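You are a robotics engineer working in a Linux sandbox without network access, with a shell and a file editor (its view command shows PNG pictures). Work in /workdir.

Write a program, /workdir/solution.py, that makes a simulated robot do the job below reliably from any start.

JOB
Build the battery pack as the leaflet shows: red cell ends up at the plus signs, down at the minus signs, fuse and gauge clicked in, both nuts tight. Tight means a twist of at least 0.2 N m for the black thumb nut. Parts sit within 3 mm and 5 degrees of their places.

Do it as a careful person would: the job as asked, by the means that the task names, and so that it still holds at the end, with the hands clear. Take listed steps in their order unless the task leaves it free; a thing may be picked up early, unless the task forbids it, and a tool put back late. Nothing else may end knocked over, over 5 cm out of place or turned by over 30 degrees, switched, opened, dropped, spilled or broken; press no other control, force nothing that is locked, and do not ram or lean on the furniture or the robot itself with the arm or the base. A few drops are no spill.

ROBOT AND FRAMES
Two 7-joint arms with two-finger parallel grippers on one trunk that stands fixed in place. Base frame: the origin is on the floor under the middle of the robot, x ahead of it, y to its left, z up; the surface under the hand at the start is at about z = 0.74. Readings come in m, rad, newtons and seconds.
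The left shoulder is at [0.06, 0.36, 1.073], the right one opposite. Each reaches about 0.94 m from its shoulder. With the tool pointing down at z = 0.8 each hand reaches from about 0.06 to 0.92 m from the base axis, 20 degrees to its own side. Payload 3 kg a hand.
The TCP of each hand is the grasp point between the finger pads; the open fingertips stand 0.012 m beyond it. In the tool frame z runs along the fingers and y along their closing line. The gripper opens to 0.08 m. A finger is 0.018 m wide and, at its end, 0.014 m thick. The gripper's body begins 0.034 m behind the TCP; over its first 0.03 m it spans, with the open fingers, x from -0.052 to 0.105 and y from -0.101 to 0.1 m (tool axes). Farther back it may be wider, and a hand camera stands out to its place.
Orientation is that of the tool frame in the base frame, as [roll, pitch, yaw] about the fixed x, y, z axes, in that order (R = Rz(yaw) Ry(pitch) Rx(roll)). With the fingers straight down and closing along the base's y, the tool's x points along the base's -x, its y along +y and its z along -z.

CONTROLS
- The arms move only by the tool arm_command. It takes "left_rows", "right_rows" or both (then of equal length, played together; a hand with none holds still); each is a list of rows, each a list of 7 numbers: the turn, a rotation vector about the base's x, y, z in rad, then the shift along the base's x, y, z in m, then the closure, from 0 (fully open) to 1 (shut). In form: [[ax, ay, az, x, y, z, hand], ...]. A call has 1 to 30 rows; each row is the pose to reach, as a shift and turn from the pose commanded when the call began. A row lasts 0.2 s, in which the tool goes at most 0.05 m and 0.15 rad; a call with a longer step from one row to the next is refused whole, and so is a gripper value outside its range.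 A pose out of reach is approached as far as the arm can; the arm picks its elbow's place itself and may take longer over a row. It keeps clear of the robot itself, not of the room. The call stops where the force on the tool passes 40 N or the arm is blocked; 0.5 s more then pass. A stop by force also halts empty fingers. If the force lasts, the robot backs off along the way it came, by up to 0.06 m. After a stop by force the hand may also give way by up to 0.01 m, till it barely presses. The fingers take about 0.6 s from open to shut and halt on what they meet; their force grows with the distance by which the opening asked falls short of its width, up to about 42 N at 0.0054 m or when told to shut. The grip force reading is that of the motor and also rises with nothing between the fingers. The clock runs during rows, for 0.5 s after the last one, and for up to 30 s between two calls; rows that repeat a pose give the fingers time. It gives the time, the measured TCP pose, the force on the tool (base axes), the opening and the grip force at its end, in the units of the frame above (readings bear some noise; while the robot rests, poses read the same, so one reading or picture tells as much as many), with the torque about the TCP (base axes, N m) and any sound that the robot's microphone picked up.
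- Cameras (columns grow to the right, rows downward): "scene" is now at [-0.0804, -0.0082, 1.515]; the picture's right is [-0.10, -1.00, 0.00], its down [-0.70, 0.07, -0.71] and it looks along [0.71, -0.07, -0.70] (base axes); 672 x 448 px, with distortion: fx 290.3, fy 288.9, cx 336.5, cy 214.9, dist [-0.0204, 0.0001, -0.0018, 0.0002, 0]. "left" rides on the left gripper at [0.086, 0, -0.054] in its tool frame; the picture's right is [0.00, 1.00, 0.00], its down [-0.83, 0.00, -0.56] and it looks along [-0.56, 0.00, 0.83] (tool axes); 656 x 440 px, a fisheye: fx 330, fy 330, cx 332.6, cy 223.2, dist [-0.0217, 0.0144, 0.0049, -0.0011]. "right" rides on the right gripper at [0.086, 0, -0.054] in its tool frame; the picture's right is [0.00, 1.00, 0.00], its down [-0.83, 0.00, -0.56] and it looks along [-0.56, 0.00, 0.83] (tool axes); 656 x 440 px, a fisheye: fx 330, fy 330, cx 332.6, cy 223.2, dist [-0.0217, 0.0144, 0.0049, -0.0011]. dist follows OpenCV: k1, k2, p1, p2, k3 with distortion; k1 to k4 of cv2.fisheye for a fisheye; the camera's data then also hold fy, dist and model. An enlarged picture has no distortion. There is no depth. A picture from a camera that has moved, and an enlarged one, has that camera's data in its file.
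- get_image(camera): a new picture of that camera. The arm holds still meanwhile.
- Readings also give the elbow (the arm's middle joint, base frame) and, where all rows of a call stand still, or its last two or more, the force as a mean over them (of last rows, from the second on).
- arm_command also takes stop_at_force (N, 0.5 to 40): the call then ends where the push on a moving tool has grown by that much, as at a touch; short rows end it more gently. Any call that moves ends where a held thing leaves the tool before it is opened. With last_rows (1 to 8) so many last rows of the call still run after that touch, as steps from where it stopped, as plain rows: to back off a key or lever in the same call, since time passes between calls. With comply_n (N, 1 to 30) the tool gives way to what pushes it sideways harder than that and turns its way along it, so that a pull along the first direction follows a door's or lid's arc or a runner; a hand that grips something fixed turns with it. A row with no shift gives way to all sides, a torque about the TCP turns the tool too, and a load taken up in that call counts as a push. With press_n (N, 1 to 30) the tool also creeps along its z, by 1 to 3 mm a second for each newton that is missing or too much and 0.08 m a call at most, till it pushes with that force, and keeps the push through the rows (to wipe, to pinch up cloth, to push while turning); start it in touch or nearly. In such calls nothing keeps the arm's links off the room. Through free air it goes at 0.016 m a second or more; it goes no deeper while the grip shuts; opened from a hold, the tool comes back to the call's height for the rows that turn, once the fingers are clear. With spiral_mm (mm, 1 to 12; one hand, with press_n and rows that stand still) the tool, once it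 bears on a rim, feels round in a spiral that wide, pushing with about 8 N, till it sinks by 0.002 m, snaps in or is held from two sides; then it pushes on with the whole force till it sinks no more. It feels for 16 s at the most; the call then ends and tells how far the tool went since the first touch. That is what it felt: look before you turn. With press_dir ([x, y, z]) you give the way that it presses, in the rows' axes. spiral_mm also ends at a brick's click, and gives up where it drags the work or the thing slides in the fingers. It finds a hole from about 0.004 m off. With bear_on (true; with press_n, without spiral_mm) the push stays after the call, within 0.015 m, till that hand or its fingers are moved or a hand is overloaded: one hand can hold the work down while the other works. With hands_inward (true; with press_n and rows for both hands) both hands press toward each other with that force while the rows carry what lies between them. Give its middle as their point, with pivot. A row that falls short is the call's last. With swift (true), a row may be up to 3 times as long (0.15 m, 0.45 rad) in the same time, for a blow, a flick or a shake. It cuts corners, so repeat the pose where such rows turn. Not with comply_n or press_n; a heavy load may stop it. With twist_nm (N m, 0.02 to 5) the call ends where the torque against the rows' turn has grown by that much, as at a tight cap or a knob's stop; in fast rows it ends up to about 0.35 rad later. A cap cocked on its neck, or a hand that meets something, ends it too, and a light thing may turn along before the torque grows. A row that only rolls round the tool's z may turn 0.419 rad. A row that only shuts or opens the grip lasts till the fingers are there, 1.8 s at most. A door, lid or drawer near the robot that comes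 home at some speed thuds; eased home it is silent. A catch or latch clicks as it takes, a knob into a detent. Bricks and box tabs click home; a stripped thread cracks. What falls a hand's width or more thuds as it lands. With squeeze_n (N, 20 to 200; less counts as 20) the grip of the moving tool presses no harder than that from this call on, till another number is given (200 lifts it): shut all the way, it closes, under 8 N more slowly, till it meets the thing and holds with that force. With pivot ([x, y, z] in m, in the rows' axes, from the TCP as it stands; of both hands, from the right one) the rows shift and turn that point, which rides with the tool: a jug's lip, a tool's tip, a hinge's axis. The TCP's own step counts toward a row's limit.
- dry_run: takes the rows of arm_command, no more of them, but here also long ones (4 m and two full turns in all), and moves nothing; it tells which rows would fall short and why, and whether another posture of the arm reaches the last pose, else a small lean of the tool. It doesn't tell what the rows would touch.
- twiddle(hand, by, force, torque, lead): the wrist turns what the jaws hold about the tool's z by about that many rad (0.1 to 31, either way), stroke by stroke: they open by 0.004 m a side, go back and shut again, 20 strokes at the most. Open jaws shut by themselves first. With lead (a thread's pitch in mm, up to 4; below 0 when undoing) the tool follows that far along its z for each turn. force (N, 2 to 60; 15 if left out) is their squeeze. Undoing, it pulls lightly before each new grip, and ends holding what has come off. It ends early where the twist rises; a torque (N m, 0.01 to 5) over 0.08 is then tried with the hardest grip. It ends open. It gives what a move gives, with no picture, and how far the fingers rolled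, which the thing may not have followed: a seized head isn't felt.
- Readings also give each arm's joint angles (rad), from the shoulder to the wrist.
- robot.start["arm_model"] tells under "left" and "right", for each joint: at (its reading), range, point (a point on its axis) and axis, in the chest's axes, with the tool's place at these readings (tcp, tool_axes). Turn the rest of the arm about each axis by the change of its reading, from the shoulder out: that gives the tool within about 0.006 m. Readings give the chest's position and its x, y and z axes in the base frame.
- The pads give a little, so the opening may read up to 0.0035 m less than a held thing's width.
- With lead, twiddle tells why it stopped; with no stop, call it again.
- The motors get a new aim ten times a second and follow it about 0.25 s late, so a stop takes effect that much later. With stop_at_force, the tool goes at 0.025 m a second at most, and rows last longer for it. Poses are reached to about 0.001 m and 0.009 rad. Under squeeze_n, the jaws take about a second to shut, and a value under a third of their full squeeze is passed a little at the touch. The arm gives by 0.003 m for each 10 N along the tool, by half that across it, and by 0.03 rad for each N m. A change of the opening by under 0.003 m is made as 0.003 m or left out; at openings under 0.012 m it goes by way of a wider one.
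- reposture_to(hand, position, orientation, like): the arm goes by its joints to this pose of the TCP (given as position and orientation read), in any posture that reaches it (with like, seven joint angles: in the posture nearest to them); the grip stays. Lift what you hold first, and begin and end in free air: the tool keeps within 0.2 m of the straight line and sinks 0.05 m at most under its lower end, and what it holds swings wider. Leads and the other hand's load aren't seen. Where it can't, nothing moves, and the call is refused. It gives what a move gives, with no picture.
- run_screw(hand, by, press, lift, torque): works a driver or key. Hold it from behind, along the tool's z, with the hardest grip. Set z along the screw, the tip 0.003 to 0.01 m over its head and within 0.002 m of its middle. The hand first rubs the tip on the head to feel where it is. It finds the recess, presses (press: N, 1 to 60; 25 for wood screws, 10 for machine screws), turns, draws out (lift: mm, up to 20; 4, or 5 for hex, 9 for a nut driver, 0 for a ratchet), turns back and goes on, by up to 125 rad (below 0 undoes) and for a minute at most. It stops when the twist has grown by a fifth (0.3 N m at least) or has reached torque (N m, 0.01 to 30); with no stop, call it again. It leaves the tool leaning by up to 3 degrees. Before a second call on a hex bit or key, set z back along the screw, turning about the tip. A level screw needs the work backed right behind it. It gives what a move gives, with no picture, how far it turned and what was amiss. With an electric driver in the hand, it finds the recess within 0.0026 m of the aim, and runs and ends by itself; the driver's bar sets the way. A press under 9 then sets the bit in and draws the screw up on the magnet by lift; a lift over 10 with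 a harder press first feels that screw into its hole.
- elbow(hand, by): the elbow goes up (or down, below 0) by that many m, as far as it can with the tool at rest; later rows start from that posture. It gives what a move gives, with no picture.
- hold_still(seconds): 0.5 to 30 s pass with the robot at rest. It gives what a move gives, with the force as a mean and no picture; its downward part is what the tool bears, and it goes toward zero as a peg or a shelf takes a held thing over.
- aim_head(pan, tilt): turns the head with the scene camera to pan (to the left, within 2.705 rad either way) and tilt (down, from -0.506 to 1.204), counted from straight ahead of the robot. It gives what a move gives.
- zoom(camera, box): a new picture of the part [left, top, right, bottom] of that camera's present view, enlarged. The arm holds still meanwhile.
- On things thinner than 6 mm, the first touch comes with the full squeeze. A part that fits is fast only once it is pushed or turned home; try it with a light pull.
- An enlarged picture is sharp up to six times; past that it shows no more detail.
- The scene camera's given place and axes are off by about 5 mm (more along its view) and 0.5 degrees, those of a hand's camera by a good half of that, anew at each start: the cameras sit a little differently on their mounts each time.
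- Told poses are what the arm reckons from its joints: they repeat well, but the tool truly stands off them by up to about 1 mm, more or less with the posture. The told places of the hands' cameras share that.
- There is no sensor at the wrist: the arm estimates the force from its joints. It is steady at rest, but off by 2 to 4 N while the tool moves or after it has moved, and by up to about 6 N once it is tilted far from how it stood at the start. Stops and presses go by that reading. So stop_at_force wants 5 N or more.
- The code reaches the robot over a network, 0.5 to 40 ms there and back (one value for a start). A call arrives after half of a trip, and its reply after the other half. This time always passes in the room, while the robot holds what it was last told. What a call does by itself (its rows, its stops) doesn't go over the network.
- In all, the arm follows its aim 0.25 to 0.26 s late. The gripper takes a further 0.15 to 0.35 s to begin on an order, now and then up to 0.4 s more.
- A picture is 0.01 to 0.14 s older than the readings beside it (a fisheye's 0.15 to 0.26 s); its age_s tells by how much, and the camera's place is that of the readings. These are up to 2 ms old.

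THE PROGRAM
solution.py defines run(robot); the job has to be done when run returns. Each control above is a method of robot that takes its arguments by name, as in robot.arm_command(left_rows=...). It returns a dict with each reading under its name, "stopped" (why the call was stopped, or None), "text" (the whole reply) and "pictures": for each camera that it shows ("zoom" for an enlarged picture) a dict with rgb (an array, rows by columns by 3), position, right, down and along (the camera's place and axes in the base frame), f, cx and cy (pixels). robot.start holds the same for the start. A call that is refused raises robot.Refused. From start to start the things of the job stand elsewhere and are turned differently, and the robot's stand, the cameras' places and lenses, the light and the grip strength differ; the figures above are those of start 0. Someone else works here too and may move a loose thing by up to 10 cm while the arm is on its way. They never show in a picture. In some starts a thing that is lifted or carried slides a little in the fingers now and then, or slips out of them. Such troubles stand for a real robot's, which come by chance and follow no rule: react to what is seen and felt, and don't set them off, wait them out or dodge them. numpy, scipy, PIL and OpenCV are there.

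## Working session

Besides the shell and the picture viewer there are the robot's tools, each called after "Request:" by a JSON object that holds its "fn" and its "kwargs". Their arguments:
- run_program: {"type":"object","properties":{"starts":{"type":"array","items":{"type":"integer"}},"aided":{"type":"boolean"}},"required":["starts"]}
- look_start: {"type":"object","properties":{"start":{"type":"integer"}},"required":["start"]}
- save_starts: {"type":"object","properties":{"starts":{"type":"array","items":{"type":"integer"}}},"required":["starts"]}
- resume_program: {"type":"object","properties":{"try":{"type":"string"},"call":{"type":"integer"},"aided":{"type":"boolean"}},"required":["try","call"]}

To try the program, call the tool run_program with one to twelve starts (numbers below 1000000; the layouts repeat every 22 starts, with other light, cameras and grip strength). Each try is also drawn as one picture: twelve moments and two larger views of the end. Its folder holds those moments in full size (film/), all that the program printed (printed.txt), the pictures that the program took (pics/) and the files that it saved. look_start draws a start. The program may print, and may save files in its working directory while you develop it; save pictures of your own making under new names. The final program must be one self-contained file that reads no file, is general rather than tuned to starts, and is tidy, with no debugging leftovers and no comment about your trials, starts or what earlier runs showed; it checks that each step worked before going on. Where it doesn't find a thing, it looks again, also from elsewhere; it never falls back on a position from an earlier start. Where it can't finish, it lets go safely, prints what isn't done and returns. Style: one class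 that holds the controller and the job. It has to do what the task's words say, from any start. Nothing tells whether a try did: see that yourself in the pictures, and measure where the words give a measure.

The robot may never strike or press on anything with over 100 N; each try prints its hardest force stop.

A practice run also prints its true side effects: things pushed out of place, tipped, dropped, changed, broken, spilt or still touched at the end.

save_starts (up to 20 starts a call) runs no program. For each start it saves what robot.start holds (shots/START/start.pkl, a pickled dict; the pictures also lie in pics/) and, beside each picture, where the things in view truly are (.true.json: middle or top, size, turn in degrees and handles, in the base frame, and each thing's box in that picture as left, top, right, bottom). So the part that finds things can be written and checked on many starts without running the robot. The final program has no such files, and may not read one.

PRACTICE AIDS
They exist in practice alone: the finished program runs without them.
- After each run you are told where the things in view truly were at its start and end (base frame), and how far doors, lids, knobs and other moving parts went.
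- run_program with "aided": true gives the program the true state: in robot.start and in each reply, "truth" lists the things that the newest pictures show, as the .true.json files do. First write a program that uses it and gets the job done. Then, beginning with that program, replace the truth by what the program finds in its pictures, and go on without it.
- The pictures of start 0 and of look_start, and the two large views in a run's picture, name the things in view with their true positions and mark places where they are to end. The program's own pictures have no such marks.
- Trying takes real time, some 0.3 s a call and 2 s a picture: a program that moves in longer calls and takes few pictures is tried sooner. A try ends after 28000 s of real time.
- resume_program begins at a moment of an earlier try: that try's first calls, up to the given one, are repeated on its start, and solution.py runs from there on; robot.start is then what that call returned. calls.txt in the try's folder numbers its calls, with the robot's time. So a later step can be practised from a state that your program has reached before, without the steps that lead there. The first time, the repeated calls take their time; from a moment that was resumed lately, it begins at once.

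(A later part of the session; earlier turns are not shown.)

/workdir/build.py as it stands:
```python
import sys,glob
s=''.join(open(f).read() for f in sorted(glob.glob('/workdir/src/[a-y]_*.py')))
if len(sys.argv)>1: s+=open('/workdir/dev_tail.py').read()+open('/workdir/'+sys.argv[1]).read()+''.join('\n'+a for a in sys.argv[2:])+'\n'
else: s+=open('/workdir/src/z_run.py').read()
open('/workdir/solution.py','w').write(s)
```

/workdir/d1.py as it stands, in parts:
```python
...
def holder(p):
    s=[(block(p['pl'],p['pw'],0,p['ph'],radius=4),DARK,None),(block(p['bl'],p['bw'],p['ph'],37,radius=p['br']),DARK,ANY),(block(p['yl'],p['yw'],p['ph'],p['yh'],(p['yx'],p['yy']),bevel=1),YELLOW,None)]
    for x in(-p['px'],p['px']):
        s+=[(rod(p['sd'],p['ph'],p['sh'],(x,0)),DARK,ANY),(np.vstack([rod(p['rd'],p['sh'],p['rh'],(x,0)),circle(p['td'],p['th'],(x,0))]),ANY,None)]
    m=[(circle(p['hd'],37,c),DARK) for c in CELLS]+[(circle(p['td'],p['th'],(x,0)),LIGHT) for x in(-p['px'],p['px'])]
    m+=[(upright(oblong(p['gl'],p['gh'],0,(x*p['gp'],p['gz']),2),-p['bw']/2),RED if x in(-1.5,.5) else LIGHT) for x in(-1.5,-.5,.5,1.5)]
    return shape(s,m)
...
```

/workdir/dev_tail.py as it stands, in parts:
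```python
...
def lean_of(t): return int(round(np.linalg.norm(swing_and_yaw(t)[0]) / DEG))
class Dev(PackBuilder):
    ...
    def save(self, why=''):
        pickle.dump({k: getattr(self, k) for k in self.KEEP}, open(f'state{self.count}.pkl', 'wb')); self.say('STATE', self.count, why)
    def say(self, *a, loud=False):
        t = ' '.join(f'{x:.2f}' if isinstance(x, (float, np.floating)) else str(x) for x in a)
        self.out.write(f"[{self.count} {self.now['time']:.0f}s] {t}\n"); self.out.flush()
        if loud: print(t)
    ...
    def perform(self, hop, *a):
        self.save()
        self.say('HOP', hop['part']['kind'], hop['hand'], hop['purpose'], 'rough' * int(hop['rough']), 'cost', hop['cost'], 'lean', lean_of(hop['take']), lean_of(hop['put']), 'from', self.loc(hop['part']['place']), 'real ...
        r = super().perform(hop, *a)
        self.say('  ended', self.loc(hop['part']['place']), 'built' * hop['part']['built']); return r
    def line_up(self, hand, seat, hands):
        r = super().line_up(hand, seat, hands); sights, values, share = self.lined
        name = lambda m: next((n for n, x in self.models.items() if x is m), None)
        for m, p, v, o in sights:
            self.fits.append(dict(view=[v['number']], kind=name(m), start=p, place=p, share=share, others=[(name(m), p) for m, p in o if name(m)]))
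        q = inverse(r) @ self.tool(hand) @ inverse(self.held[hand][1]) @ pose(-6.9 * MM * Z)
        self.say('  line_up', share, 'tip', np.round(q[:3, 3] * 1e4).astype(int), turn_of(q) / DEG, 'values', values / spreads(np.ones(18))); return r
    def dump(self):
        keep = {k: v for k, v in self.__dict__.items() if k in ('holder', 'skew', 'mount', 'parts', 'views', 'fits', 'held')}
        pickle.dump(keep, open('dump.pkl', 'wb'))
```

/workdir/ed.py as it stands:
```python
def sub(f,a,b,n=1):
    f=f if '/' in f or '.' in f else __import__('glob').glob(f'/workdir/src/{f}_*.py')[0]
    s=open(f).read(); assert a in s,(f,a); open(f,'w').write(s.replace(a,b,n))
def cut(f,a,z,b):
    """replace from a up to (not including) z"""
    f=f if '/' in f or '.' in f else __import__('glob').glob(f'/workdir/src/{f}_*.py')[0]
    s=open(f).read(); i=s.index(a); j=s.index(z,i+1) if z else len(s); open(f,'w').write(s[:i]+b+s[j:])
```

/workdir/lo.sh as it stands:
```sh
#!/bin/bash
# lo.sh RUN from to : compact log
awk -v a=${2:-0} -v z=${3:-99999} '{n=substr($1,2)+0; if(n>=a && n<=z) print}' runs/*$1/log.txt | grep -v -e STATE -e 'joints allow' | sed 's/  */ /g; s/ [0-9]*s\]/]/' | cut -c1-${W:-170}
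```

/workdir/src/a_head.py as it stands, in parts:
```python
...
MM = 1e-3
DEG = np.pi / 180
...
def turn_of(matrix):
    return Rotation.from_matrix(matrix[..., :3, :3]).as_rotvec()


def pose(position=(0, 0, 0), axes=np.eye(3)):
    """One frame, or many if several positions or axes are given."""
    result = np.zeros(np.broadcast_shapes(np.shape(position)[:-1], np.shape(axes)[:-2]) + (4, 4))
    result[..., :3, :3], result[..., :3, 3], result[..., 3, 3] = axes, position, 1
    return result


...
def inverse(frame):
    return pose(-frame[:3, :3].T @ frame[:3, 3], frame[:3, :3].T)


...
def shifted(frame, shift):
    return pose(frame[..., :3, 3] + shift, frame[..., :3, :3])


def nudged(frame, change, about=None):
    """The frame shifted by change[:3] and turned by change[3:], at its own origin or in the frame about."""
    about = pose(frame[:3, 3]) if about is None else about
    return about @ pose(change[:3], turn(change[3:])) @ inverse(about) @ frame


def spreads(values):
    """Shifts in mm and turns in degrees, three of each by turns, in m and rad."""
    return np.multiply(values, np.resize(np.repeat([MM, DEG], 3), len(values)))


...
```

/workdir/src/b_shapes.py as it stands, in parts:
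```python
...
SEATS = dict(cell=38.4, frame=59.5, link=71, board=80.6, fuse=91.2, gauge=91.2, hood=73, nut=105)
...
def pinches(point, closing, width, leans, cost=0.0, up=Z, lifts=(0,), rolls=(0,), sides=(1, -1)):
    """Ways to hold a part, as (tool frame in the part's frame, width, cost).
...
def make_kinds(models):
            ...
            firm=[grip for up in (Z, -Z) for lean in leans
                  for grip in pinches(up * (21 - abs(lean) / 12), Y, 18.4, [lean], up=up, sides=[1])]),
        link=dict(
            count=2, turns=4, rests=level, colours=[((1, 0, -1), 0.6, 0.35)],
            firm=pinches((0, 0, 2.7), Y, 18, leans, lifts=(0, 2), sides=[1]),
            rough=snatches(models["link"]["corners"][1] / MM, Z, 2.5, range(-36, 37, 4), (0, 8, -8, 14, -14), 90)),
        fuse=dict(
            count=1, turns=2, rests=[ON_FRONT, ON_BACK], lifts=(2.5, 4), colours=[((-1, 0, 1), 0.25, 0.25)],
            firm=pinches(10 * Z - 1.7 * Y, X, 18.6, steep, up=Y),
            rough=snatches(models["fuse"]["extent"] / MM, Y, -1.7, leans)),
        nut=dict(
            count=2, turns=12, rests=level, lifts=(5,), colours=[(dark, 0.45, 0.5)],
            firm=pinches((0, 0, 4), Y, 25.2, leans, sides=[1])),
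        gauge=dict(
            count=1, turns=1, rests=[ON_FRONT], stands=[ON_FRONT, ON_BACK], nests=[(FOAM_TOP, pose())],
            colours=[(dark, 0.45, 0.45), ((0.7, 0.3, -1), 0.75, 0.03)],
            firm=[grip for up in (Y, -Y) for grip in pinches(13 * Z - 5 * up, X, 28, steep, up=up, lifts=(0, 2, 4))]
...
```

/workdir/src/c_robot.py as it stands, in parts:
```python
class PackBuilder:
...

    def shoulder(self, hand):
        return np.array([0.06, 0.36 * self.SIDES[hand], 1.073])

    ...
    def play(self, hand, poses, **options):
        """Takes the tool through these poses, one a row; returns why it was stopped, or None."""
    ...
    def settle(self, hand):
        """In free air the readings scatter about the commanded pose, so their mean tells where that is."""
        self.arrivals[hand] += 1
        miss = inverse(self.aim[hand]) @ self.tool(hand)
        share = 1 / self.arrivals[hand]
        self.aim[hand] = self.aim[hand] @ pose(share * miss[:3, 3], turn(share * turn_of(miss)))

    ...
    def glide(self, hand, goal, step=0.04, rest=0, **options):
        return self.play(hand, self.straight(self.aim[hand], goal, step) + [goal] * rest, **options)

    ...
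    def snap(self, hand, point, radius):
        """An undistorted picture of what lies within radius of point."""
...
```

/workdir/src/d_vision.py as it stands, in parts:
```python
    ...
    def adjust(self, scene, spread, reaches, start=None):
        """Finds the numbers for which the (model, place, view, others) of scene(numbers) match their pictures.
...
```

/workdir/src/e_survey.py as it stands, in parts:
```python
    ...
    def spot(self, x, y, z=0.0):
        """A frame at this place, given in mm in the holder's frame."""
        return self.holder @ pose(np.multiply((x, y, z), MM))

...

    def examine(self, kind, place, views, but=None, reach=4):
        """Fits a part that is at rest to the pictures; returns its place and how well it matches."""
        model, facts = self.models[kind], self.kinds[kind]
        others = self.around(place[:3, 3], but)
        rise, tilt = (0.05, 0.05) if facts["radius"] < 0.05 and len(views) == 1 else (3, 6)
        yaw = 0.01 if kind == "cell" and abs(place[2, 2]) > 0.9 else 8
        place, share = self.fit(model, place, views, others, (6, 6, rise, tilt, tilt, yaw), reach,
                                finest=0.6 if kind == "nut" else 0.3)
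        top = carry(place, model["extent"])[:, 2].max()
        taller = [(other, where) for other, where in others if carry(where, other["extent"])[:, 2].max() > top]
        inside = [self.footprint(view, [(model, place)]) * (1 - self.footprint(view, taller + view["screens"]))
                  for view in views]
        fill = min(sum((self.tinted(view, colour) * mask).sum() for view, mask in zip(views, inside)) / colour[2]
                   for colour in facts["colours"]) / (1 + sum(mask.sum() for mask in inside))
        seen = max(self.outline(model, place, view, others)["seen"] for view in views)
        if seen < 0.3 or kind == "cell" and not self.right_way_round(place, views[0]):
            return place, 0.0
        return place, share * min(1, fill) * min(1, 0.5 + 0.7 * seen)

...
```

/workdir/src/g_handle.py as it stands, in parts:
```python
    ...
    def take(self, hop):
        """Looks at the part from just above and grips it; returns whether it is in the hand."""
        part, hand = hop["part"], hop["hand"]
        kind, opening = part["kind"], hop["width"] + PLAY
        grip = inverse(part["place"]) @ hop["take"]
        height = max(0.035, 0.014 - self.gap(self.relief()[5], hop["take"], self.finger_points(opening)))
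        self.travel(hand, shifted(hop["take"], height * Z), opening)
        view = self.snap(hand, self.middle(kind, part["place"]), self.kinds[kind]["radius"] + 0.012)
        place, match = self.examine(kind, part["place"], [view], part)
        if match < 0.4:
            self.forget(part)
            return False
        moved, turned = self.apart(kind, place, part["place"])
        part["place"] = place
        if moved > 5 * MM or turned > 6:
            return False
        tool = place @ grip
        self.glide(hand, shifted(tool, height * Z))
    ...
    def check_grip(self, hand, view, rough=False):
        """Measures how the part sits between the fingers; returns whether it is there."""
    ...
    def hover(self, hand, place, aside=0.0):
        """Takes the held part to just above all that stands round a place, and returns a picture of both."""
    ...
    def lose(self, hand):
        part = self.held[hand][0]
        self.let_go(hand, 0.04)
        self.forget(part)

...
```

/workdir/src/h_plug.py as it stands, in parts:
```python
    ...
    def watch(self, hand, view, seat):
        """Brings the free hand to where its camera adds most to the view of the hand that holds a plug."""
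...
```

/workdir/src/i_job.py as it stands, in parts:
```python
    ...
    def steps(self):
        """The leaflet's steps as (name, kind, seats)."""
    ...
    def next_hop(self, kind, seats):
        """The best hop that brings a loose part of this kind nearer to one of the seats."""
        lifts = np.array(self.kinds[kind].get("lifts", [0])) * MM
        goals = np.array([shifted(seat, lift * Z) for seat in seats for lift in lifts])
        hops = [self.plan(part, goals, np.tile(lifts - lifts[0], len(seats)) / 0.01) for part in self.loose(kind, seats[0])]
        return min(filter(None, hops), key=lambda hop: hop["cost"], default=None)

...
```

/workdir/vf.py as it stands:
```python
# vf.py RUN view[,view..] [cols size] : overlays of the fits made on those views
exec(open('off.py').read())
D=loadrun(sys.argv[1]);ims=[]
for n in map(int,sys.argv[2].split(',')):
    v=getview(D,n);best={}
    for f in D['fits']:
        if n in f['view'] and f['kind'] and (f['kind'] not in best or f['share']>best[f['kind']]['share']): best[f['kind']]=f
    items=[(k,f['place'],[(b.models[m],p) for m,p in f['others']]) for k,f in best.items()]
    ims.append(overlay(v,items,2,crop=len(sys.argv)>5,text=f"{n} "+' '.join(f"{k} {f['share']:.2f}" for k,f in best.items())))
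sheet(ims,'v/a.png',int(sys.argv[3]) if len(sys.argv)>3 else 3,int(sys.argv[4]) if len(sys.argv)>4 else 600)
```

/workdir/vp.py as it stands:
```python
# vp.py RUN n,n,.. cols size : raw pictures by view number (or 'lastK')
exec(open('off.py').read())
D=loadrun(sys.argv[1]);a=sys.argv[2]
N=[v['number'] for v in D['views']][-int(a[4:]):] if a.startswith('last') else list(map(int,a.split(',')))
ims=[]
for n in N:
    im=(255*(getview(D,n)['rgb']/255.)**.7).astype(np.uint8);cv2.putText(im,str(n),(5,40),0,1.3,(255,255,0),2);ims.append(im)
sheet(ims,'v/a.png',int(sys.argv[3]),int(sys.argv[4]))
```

View /workdir/v/a.png

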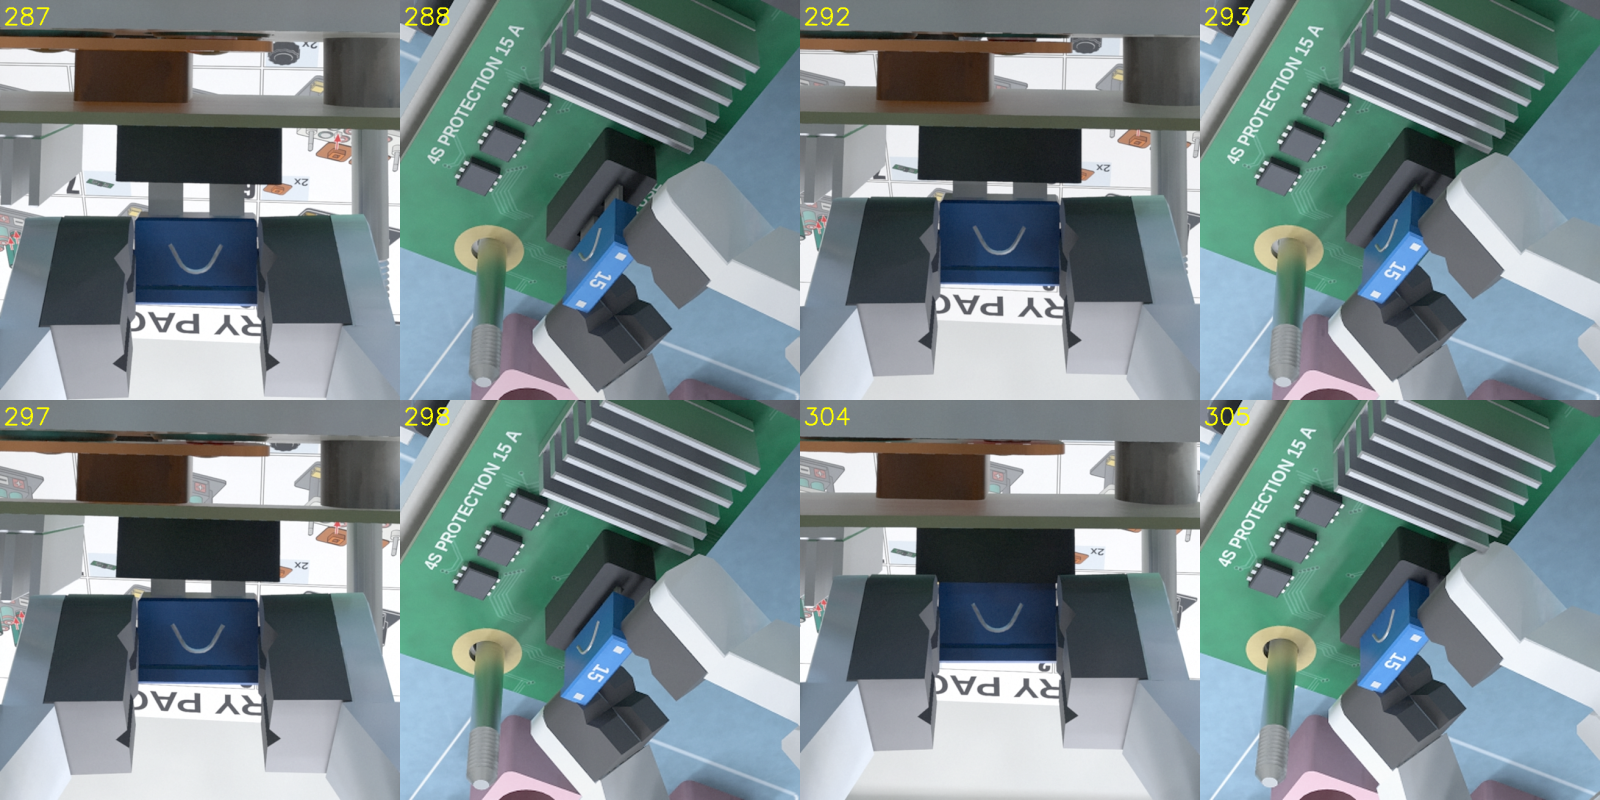

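```bash
cd /workdir
python - <<'EOF'
from ed import *
sub('c','''            if reply["stopped"] or "press_n" in options or np.linalg.norm(miss[:3, 3]) > 4 * MM \\
                    or np.linalg.norm(turn_of(miss)) > 0.04:
''','''            give = (3 + 0.4 * np.linalg.norm(self.force(hand))) * MM
            if reply["stopped"] or "press_n" in options or np.linalg.norm(miss[:3, 3]) > give \\
                    or np.linalg.norm(turn_of(miss)) > 0.04:
''')
sub('c','''    def shoulder(self''','''    def force(self, hand):
        return np.array(self.now[hand + "_ft_force"])

    def shoulder(self''')
cut('h','    def line_up',None,'''    def line_up(self, hand, board, seat, hands):
        """Measures the held plug against the board with these hands' cameras; returns whether both were seen."""
        part, grip = self.held[hand]
        model, tool, about = self.models[part["kind"]], self.tool(hand), pose(seat[:3, 3])
        views = [self.snap(eye, seat[:3, 3] + 6 * MM * Z, 0.028) for eye in hands]
        plug = tool @ inverse(grip)

        def scene(values):
            sights = []
            for view in views:
                error = nudged(pose(), values[12:] * (view["hand"] != hand), about)
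                below = (self.models["board"], error @ nudged(board["place"], values[:6], about))
                above = (model, error @ nudged(plug, values[6:12]))
                fingers = [(screen, error @ where) for screen, where in views[0]["screens"]]
                sights += [(*below, view, [above, self.scenery[0]] + fingers), (*above, view, [below] + fingers)]
            return sights

        spread = spreads((1, 1, 1, 0.5, 0.5, 0.5, 1, 1, 1, 3, 3, 3, 1.5, 1.5, 1.5, 0.2, 0.2, 0.2))
        values, share = self.adjust(scene, spread, np.array([3, 2, 1.4, 1, 0.6, 0.4, 0.4]) * MM)
        self.lined = scene(values), values, share
        if share > 0.4:
            self.held[hand] = (part, inverse(nudged(plug, values[6:12])) @ tool)
            board["place"] = nudged(board["place"], values[:6], about)
        return share > 0.4

    def feed(self, hand, home, start, limit):
        """Steps the tool straight down toward home until the plug snaps in or the push reaches limit.

        The board rocks if the push strays toward its front, so the arm's sideways give is made good at each step."""
        give = 0.15 * MM * (Z + home[:3, 2] * home[2, 2]) * [1, 1, 0]
        unloaded, trim = self.force(hand)[2], (self.aim[hand] - home)[:3, 3] * [1, 1, 0]
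        for height in np.arange(start, -0.4 * MM * limit, -0.8 * MM):
            load, off = self.force(hand)[2] - unloaded, (self.tool(hand) - home)[:3, 3]
            if load > limit:
                break
            trim += 0.5 * (0.4 * MM * self.holder[:3, 1] * (off[2] < 6 * MM) - off) * [1, 1, 0]
            stop = self.play(hand, [shifted(home, trim + height * Z - give * max(0, load - 2))] * 2)
            self.fed(hand, home, height, load)
            if stop or self.now.get("heard"):
                break
        return "snap" in str(self.now.get("heard"))

    def plug(self, hop, place):
        """Starts the held plug in its socket and pushes it on; returns whether it snapped, None if it isn't in."""
        hand, board = hop["hand"], next(part for part in self.parts if part["kind"] == "board")
        socket = inverse(self.spot(0, 0, SEATS["board"])) @ place
        view, _ = self.hover(hand, place)
        if view is None or not self.check_grip(hand, view):
            self.lose(hand)
            return None
        hands = [hand] + [self.OTHER[hand]] * self.watch(hand, view, place)
        for _ in range(5):
            for _ in range(2):
                self.line_up(hand, board, board["place"] @ socket, hands)
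                home = board["place"] @ socket @ self.held[hand][1]
                self.glide(hand, shifted(home, 10 * MM * Z), 5 * MM, rest=2)
                self.settle(hand)
            if self.feed(hand, home, 9.2 * MM, 26):
                return True
            if self.tool(hand)[2, 3] < home[2, 3] + 4 * MM:
                return False
            self.glide(hand, shifted(home, 10 * MM * Z), 2 * MM, rest=2)
        return None
''')
sub('b','firm=pinches(10 * Z - 1.7 * Y','firm=pinches(12 * Z - 1.7 * Y')
cut('dev_tail.py','    def line_up','    def dump','''    def line_up(self, hand, board, seat, hands):
        k = inverse(board['place']) @ seat
        r = super().line_up(hand, board, seat, hands); sights, values, share = self.lined
        name = lambda m: next((n for n, x in self.models.items() if x is m), None)
        for m, p, v, o in sights:
            self.fits.append(dict(view=[v['number']], kind=name(m), start=p, place=p, share=share, others=[(name(m), p) for m, p in o if name(m)]))
        q = inverse(board['place'] @ k) @ self.tool(hand) @ inverse(self.held[hand][1]) @ pose(-6.9 * MM * Z)
        self.say('  line_up', share, 'tip', q[:3, 3] * 1e3, turn_of(q) / DEG, 'values', values / spreads(np.ones(18))); return r
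    def fed(self, hand, home, height, load):
        H = self.holder[:3, :3].T
        self.say('    fed', height * 1e3, H @ (self.tool(hand) - home)[:3, 3] * 1e3, 'F', H @ self.force(hand))
''')
sub('g','''        place, match = self.examine(kind, part["place"], [view], part)
''','''        place, match = self.examine(kind, part["place"], [view], part, coloured=False)
''')
sub('e','def examine(self, kind, place, views, but=None, reach=4):','def examine(self, kind, place, views, but=None, reach=4, coloured=True):')
sub('e','return place, share * min(1, fill) *','return place, share * min(1, fill if coloured else 1) *')
EOF
cat > t9.py <<'EOF'
def run(robot):
    b=Dev(robot,'/workdir/runs/010_start8/state224.pkl')
    try:
        name,kind,seats=b.steps()[5]
        hop=b.next_hop(kind,seats);hand=hop['hand'];part=hop['part']
        b.say(hop['purpose'],hand,lean_of(hop['take']),lean_of(hop['put']))
        place=hop["put"] @ inverse(hop["take"]) @ part["place"];place[2,3]=seats[0][2,3]
        b.take(hop);b.save('taken')
        b.say('plug',b.plug(hop,place))
        b.snap(hand,place[:3,3],0.028);b.snap('right',place[:3,3],0.028)
        b.save('in')
    except Exception: traceback.print_exc()
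    b.dump()
EOF
python build.py t9.py
```

```text
(no output)
```

Request:
{"fn": "resume_program", "kwargs": {"try": "010_start8", "call": 224}}

```text
start 8: the program ran to its end; ended at 480 s after 44 calls; force stops 0; side effects: pack board is still touched; pack fuse is still touched; picture: runs/018_start8/film.png
truly, at the start (base frame, m): pack cell middle [0.488, 0.271, 0.78], turned 107.0 degrees; pack cell middle [0.55, 0.231, 0.78], turned -90.0 degrees; pack cell middle [0.55, 0.177, 0.78], turned -90.0 degrees; pack cell middle [0.566, 0.097, 0.78], turned 4.0 degrees; pack cell middle [0.612, 0.285, 0.78], turned -90.0 degrees; pack cell middle [0.612, 0.231, 0.78], turned -90.0 degrees; pack cell middle [0.637, 0.164, 0.78], turned 173.0 degrees; pack cell middle [0.612, 0.123, 0.78], turned -90.0 degrees; cell frame middle [0.708, 0.204, 0.758], turned -90.0 degrees; link plate middle [0.585, 0.033, 0.753], turned -42.0 degrees; link plate middle [0.756, 0.071, 0.753], turned -91.0 degrees; protection board middle [0.532, -0.405, 0.758], turned 68.0 degrees; pack hood middle [0.728, -0.285, 0.764], turned -90.0 degrees; pack fuse middle [0.65, -0.25, 0.751], turned 49.0 degrees; gauge module middle [0.702, -0.393, 0.754], turned 70.0 degrees; black thumb nut middle [0.627, -0.329, 0.756], turned 28.0 degrees
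truly, at the end (base frame, m): pack cell middle [0.664, -0.014, 0.786], turned 92.0 degrees; pack cell middle [0.664, -0.038, 0.786], turned -105.0 degrees; pack cell middle [0.663, -0.086, 0.786], turned -60.0 degrees; pack cell middle [0.664, -0.062, 0.786], turned 159.0 degrees; cell frame middle [0.676, -0.05, 0.818], turned 90.0 degrees; link plate middle [0.677, -0.026, 0.824], turned 90.0 degrees; link plate middle [0.676, -0.074, 0.824], turned -90.0 degrees; protection board middle [0.672, -0.049, 0.839], turned -90.0 degrees; pack hood middle [0.728, -0.285, 0.764], turned -90.0 degrees; pack fuse middle [0.664, -0.015, 0.845], turned 90.0 degrees; gauge module middle [0.702, -0.393, 0.754], turned 70.0 degrees; black thumb nut middle [0.627, -0.329, 0.756], turned 28.0 degrees; black thumb nut middle [0.727, -0.444, 0.749], turned -111.0 degrees; cell cradle middle [0.675, -0.05, 0.806], turned -90.0 degrees; pack kit board middle [0.65, -0.05, 0.755], turned -90.0 degrees; battery pack leaflet middle [0.958, -0.09, 0.873], turned -89.0 degrees
```

```bash
cd /workdir && cat runs/018_start8/log.txt runs/018_start8/printed.txt | sed 's/  */ /g' | cut -c1-200; python vp.py 018_start8 last4 4 400
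```

```text
[224 426s] goal left 39 50
[227 436s] fit fuse v 227 0.53 moved [ 0.6 0.6 -0. ] [0. 0. 0.7]
[229 439s] lower short -0.00 xy [-0.1 0.2] F [ 0.8 -1.7 1. ]
[230 441s] lower short 1.30 xy [0. 0.2] F [ 1.3 -1.8 3.6]
[232 442s] jaws 0.00 -> 17.70
[232 442s] STATE 232 taken
[234 449s] fit fuse v 234 0.81 moved [ 2.6 -0.4 -0.4] [-0. 1.9 -0.7]
[237 454s] line_up 0.72 tip [ 0.2 -0.6 9.4] [ 0.6 -0.6 -0.9] values [ 0.3 -0.9 -0.9 -0. -0. 0. -0.6 -0. -0. 0.3 -1.2 -0.2 0.1 1.1 1.4 0.2 0.2 0. ]
[240 456s] line_up 0.69 tip [-0.4 0.5 3.4] [ 0.1 -0.4 0. ] values [ 0.6 0.5 0.2 -0. 0. -0.1 0.6 0.4 0.1 -0.1 -0. -0.1 -1.2 0.5 1. 0.3 0.2 0. ]
[242 458s] fed 9.20 [-0.6 0.1 9.1] F [0.9 0.1 1.7]
[243 459s] fed 8.40 [ 0.4 -0.1 8. ] F [ 1.3 -0.1 2. ]
[244 460s] fed 7.60 [-0.5 -0.1 7.6] F [1.8 0.5 1.9]
[245 461s] fed 6.80 [ 0.5 -0.4 7. ] F [1.5 0.8 2.5]
[246 462s] fed 6.00 [-0.4 -0.6 6.6] F [2.3 0.5 3.2]
[247 462s] fed 5.20 [-0.3 0. 6.3] F [ 1.2 -1. 4.2]
[248 463s] fed 4.40 [-0.2 0.6 5.5] F [ 2.4 -0.8 3.9]
[249 464s] fed 3.60 [-0.1 0.3 5.3] F [ 1.7 -1.4 5.2]
[250 465s] fed 2.80 [-0.1 0.3 5.3] F [ 1.6 -1.3 5.1]
[251 466s] fed 2.00 [0.2 0.3 4.9] F [ 1.6 -1.9 8.3]
[252 467s] fed 1.20 [0.2 0.3 4.9] F [ 1.8 -2. 8.3]
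[253 468s] fed 0.40 [0.5 0.7 4.7] F [ 1.7 -2.7 10. ]
[254 469s] fed -0.40 [0.4 0.2 4.4] F [ 2.5 -2.6 11.4]
[255 470s] fed -1.20 [0.4 0.5 4.4] F [ 1.8 -3.4 12.3]
[256 471s] fed -2.00 [ 0.5 -0.6 3.9] F [ 0.9 -3.5 13.9]
[257 472s] fed -2.80 [0.3 0.6 3.4] F [ 1.6 -3.8 13.5]
[258 473s] fed -3.60 [0.2 0.8 3.2] F [ 2.7 -1.4 15.8]
[259 474s] fed -4.40 [0.1 0.8 3.1] F [ 2.6 -1.5 15.8]
[260 474s] fed -5.20 [0. 0.9 3. ] F [ 2.4 -1.8 18.4]
[261 475s] fed -6.00 [-0.1 1.6 2.5] F [ 1.5 -0.8 20.2]
[262 476s] fed -6.80 [-0.1 1.5 2.4] F [ 1.8 -0. 20.9]
[263 477s] fed -7.60 [-0.1 1.6 2. ] F [ 1.5 0.7 22.6]
[264 478s] fed -8.40 [-0.3 1.3 1.6] F [ 2.6 3.1 22.6]
[265 479s] fed -9.20 [-0.3 1.2 0.4] F [ 1.4 2.6 23. ]
[266 480s] fed -10.00 [-0.4 0.7 -0. ] F [ 1.7 2.6 23.4]
[266 480s] plug False
[268 480s] STATE 268 in
```

View /workdir/v/a.png

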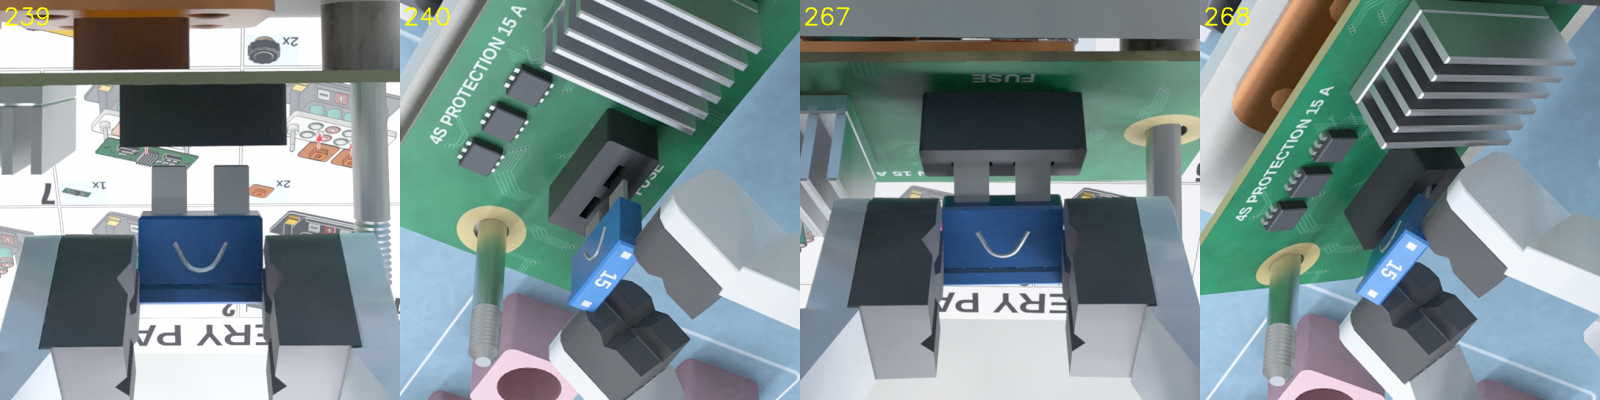

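```bash
cd /workdir && python - <<'EOF'
from ed import *
sub('b','firm=pinches(12 * Z - 1.7 * Y','firm=pinches(9 * Z - 1.7 * Y')
EOF
cat > t9.py <<'EOF'
def run(robot):
    b=Dev(robot,'/workdir/runs/009_start8/state210.pkl')
    try:
        name,kind,seats=b.steps()[6]
        for _ in range(6):
            hop=b.next_hop(kind,seats);hand=hop['hand'];part=hop['part']
            if hop['purpose']!='goal': b.perform(hop,seats);continue
            b.save('goal');b.say(hop['purpose'],hand,lean_of(hop['take']),lean_of(hop['put']))
            place=hop["put"] @ inverse(hop["take"]) @ part["place"];place[2,3]=seats[0][2,3]
            if not b.take(hop): continue
            b.save('taken')
            b.say('plug',b.plug(hop,place))
            b.snap('left',place[:3,3],0.028);b.snap('right',place[:3,3],0.028)
            break
        b.save('in')
    except Exception: traceback.print_exc()
    b.dump()
EOF
python build.py t9.py
```

```text
(no output)
```

Request:
{"fn": "resume_program", "kwargs": {"try": "009_start8", "call": 210}}

```text
start 8: the program ran to its end; ended at 496 s after 69 calls; force stops 1, the hardest at 42 N; side effects: pack gauge is still touched; picture: runs/019_start8/film.png
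truly, at the start (base frame, m): pack cell middle [0.488, 0.271, 0.78], turned 107.0 degrees; pack cell middle [0.55, 0.231, 0.78], turned -90.0 degrees; pack cell middle [0.55, 0.177, 0.78], turned -90.0 degrees; pack cell middle [0.566, 0.097, 0.78], turned 4.0 degrees; pack cell middle [0.612, 0.285, 0.78], turned -90.0 degrees; pack cell middle [0.612, 0.231, 0.78], turned -90.0 degrees; pack cell middle [0.637, 0.164, 0.78], turned 173.0 degrees; pack cell middle [0.612, 0.123, 0.78], turned -90.0 degrees; cell frame middle [0.708, 0.204, 0.758], turned -90.0 degrees; link plate middle [0.585, 0.033, 0.753], turned -42.0 degrees; link plate middle [0.756, 0.071, 0.753], turned -91.0 degrees; protection board middle [0.532, -0.405, 0.758], turned 68.0 degrees; pack hood middle [0.728, -0.285, 0.764], turned -90.0 degrees; pack fuse middle [0.65, -0.25, 0.751], turned 49.0 degrees; gauge module middle [0.702, -0.393, 0.754], turned 70.0 degrees; black thumb nut middle [0.627, -0.329, 0.756], turned 28.0 degrees
truly, at the end (base frame, m): pack cell middle [0.664, -0.014, 0.786], turned 92.0 degrees; pack cell middle [0.664, -0.038, 0.786], turned -105.0 degrees; pack cell middle [0.664, -0.086, 0.786], turned -60.0 degrees; pack cell middle [0.664, -0.062, 0.786], turned 159.0 degrees; cell frame middle [0.676, -0.05, 0.818], turned 90.0 degrees; link plate middle [0.676, -0.026, 0.824], turned 90.0 degrees; link plate middle [0.676, -0.074, 0.824], turned -90.0 degrees; protection board middle [0.676, -0.05, 0.837], turned -90.0 degrees; pack hood middle [0.728, -0.285, 0.764], turned -90.0 degrees; pack fuse middle [0.65, -0.25, 0.751], turned 49.0 degrees; gauge module middle [0.665, -0.086, 0.851], turned -90.0 degrees; black thumb nut middle [0.627, -0.329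, 0.756], turned 28.0 degrees; black thumb nut middle [0.727, -0.444, 0.749], turned -111.0 degrees; cell cradle middle [0.676, -0.05, 0.806], turned -90.0 degrees; pack kit board middle [0.65, -0.05, 0.755], turned -90.0 degrees; battery pack leaflet middle [0.958, -0.09, 0.873], turned -89.0 degrees
```

```bash
cd /workdir && cat runs/019_start8/printed.txt; ./lo.sh 019_start8; python vp.py 019_start8 last12 4 400
```

```text
[210] HOP gauge right stage cost 8.96 lean 16 15 from [341.4 24.7 7.1] tilt 89.5 yaw 159.8 real 2
[212] fit gauge v 212 0.71 moved [ 0.3 -0.5 -0. ] [-0. 0. -0.1]
[214] lower short -0.17 xy [ 0.6 -0.3] F [ 1.2 -0.7 -0.4]
[215] lower short -0.87 xy [ 0.2 -0.7] F [ 2.1 -0.6 -0.1]
[216] jaws 0.00 -> 27.00
[218] fit gauge v 218 0.90 moved [ 0.7 0.8 -0.9] [-0.1 0.1 -0.1]
[220] lower STOP short 4.55 xy [-0.1 -0.6] F [ 1.3 -0.5 -0.5]
[221] jaws 36.00 -> 36.00
[223] fit gauge v 223 0.71 moved [-0.2 0.3 -0.2] [-1.2 0.9 0.3]
[223] ended [ 70.3 -90.4 6.8] tilt 88.4 yaw 60.6 
[223] HOP gauge left nest cost 4.29 lean 43 45 from [ 70.3 -90.4 6.8] tilt 88.4 yaw 60.6 real 22
[226] fit gauge v 226 0.57 moved [-0.3 0.7 -0. ] [ 0. -0. 0.1]
[228] lower short 0.52 xy [-0.2 -0.7] F [ 1.9 -1.9 0.5]
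[229] lower short 0.22 xy [-0.2 -0.3] F [ 1.3 -2.3 0.5]
[230] jaws 0.00 -> 27.00
[232] fit gauge v 232 0.81 moved [-0.4 -0.5 0. ] [ 2.1 -1.1 -1.2]
[232] fit foam v 232 0.48 moved [0.4 0.1 0.5] [0.1 0. 0.1]
[234] lower short 0.15 xy [ 0.3 -0.1] F [-1.3 -2.1 2.4]
[235] jaws 36.00 -> 36.00
[237] fit gauge v 237 0.77 moved [-0.1 0.1 -1.8] [0.8 0. 1. ]
[237] ended [-334.9 -62.3 20.8] tilt 0.7 yaw 61.2 
[237] goal left 1 0
[239] fit gauge v 239 0.42 moved [1.2 0.4 0. ] [-0. -0. 0.1]
[241] lower short 0.38 xy [ 0.3 -0.8] F [ 0.4 -1.5 0.6]
[242] lower short 0.28 xy [ 0.1 -0.4] F [ 0.1 -0.7 0.4]
[243] jaws 0.00 -> 12.20
[245] fit gauge v 245 0.46 moved [-0.5 0.1 -0.2] [ 5.5 0.5 -0.2]
[245] fit gauge v 245 0.40 moved [-0.4 -3. -2.4] [0.7 0.7 0.5]
[245] fit gauge v 245 0.52 moved [-0.4 3.9 1.5] [11.5 0.8 0.3]
[245] fit gauge v 245 0.52 moved [-0.4 0.6 -0.7] [-1.1 1.6 -0.7]
[245] fit gauge v 245 0.31 moved [-0.2 4.6 2.9] [2.2 0.3 1.3]
[245] fit gauge v 245 0.18 moved [-0.3 -0.6 0.5] [-2.7 0.3 1. ]
[245] fit gauge v 245 0.34 moved [-0.5 -1.4 0.9] [5.1 0.7 0.5]
[245] fit gauge v 245 0.29 moved [-0.6 2.3 2.9] [8.6 1. 0.1]
[245] fit gauge v 245 0.37 moved [-0.4 -2.8 -1.6] [-1.8 0.5 0.5]
[245] fit gauge v 245 0.23 moved [-0.4 3.8 2.4] [4.9 0.4 0.6]
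[245] fit gauge v 245 0.16 moved [-0.2 6.2 4.5] [12.6 0.5 0.2]
[245] fit gauge v 245 0.19 moved [-0.7 -1.3 1.5] [1.4 0.6 0.1]
[245] fit gauge v 245 0.12 moved [-0.5 3.3 1.8] [-0.3 0.5 0.3]
[245] fit gauge v 245 0.24 moved [-0.3 -1.5 0.2] [-0.9 -0.2 0.5]
[245] fit gauge v 245 0.15 moved [-0.1 5.2 3.1] [3.9 0.5 1.5]
[248] line_up 0.67 tip [-8.6 -0.3 28.7] [-0.8 24.8 -1.2] values [-0.9 0.3 -0.2 -0. -0.1 0.1 0.1 -0.1 -0.4 1. -0.2 -0.3 1.8 1. 1.3 0.1 -0.2 -0. ]
[251] line_up 0.61 tip [0.5 0.5 4.1] [ 0.1 -1.2 0.8] values [ 0.2 -0. -0.4 -0.1 0. 0. 0.2 -0.6 0.4 -1.3 0.3 0.6 0.7 -0.1 0.3 0.2 -0.1 0. ]
[253] fed 9.20 [0.3 0.5 9.1] F [ 1. -1.3 2. ]
[254] fed 8.40 [0.1 0. 8.7] F [ 1.4 -1.3 0.7]
[255] fed 7.60 [-0. 0.1 7.7] F [ 1.1 -0.7 1. ]
[256] fed 6.80 [0.4 0.1 6.7] F [ 1.4 -1.1 0.9]
[257] fed 6.00 [0.3 0.1 6.7] F [ 1.3 -1.1 0.4]
[258] fed 5.20 [0.3 0. 5.9] F [ 0.4 -1.3 2.1]
[259] fed 4.40 [ 0.3 -0.3 5.5] F [ 0.1 -2.5 3.4]
[260] fed 3.60 [ 0.2 -0.9 5.3] F [ 0.3 -2.9 4.6]
[261] fed 2.80 [ 0.1 -0.7 5.3] F [ 1.1 -3.9 5.4]
[262] fed 2.00 [ 0.3 -0.2 5.2] F [ 0.5 -6.1 8.1]
[263] fed 1.20 [ 0.4 -0.4 4.9] F [ 0.3 -5.4 8.9]
[264] fed 0.40 [ 0.4 -0.1 4.8] F [-0.6 -7.4 9.8]
[265] fed -0.40 [ 0.5 -0.1 4.8] F [-1.1 -8.5 11.9]
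[266] fed -1.20 [ 0.5 -0.1 4.8] F [-1.6 -9.1 13.6]
[267] fed -2.00 [ 0.4 -0.1 4.8] F [-0.2 -9.4 15.1]
[268] fed -2.80 [ 0.4 -0.1 4.7] F [-0.2 -9.6 14.9]
[269] fed -3.60 [0.5 0.1 4.8] F [ -2. -11.9 17.8]
[270] fed -4.40 [0.5 0.3 4.7] F [ -2.2 -13.2 18.6]
[271] fed -5.20 [0.6 0.3 4.7] F [ -2.7 -14. 20.6]
[272] fed -6.00 [0.6 0.3 4.6] F [ -2.5 -13.9 20.4]
[273] fed -6.80 [0.6 0.2 4.6] F [ -0.3 -11.8 21.7]
[274] fed -7.60 [0.6 0.3 4.6] F [ -1.7 -14.4 24. ]
[275] fed -8.40 [0.6 0.2 4.5] F [ -0.9 -12.9 25.2]
[276] fed -9.20 [0.6 0.2 4.5] F [ -1.1 -13. 25.1]
[277] reply: the force on the tool passed its limit at 42 N (the readings are from after the stop) {}
[277] fed -10.00 [-0.5 1. -1. ] F [-0.8 -2.7 3.7]
[277] plug False
```

View /workdir/v/a.png

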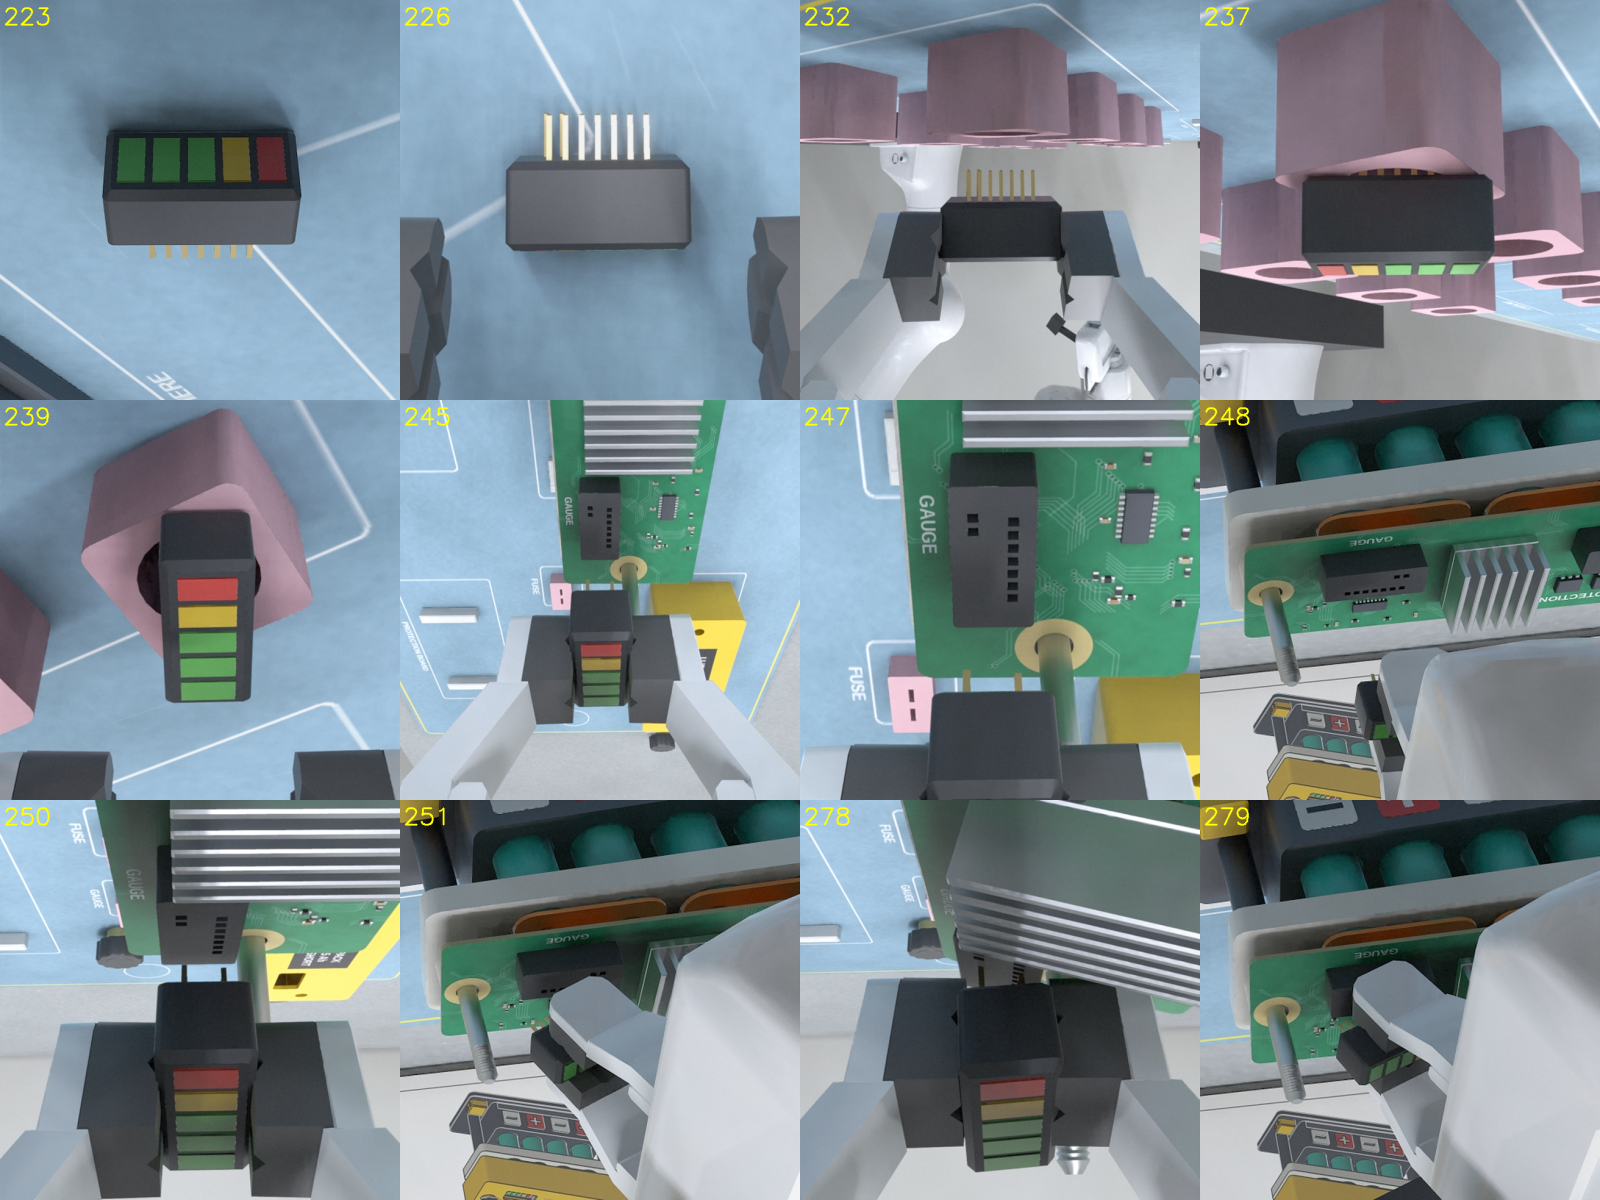

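```bash
cd /workdir && python vf.py 019_start8 239,245,247,248,250,251 3 620
```

```text
(no output)
```

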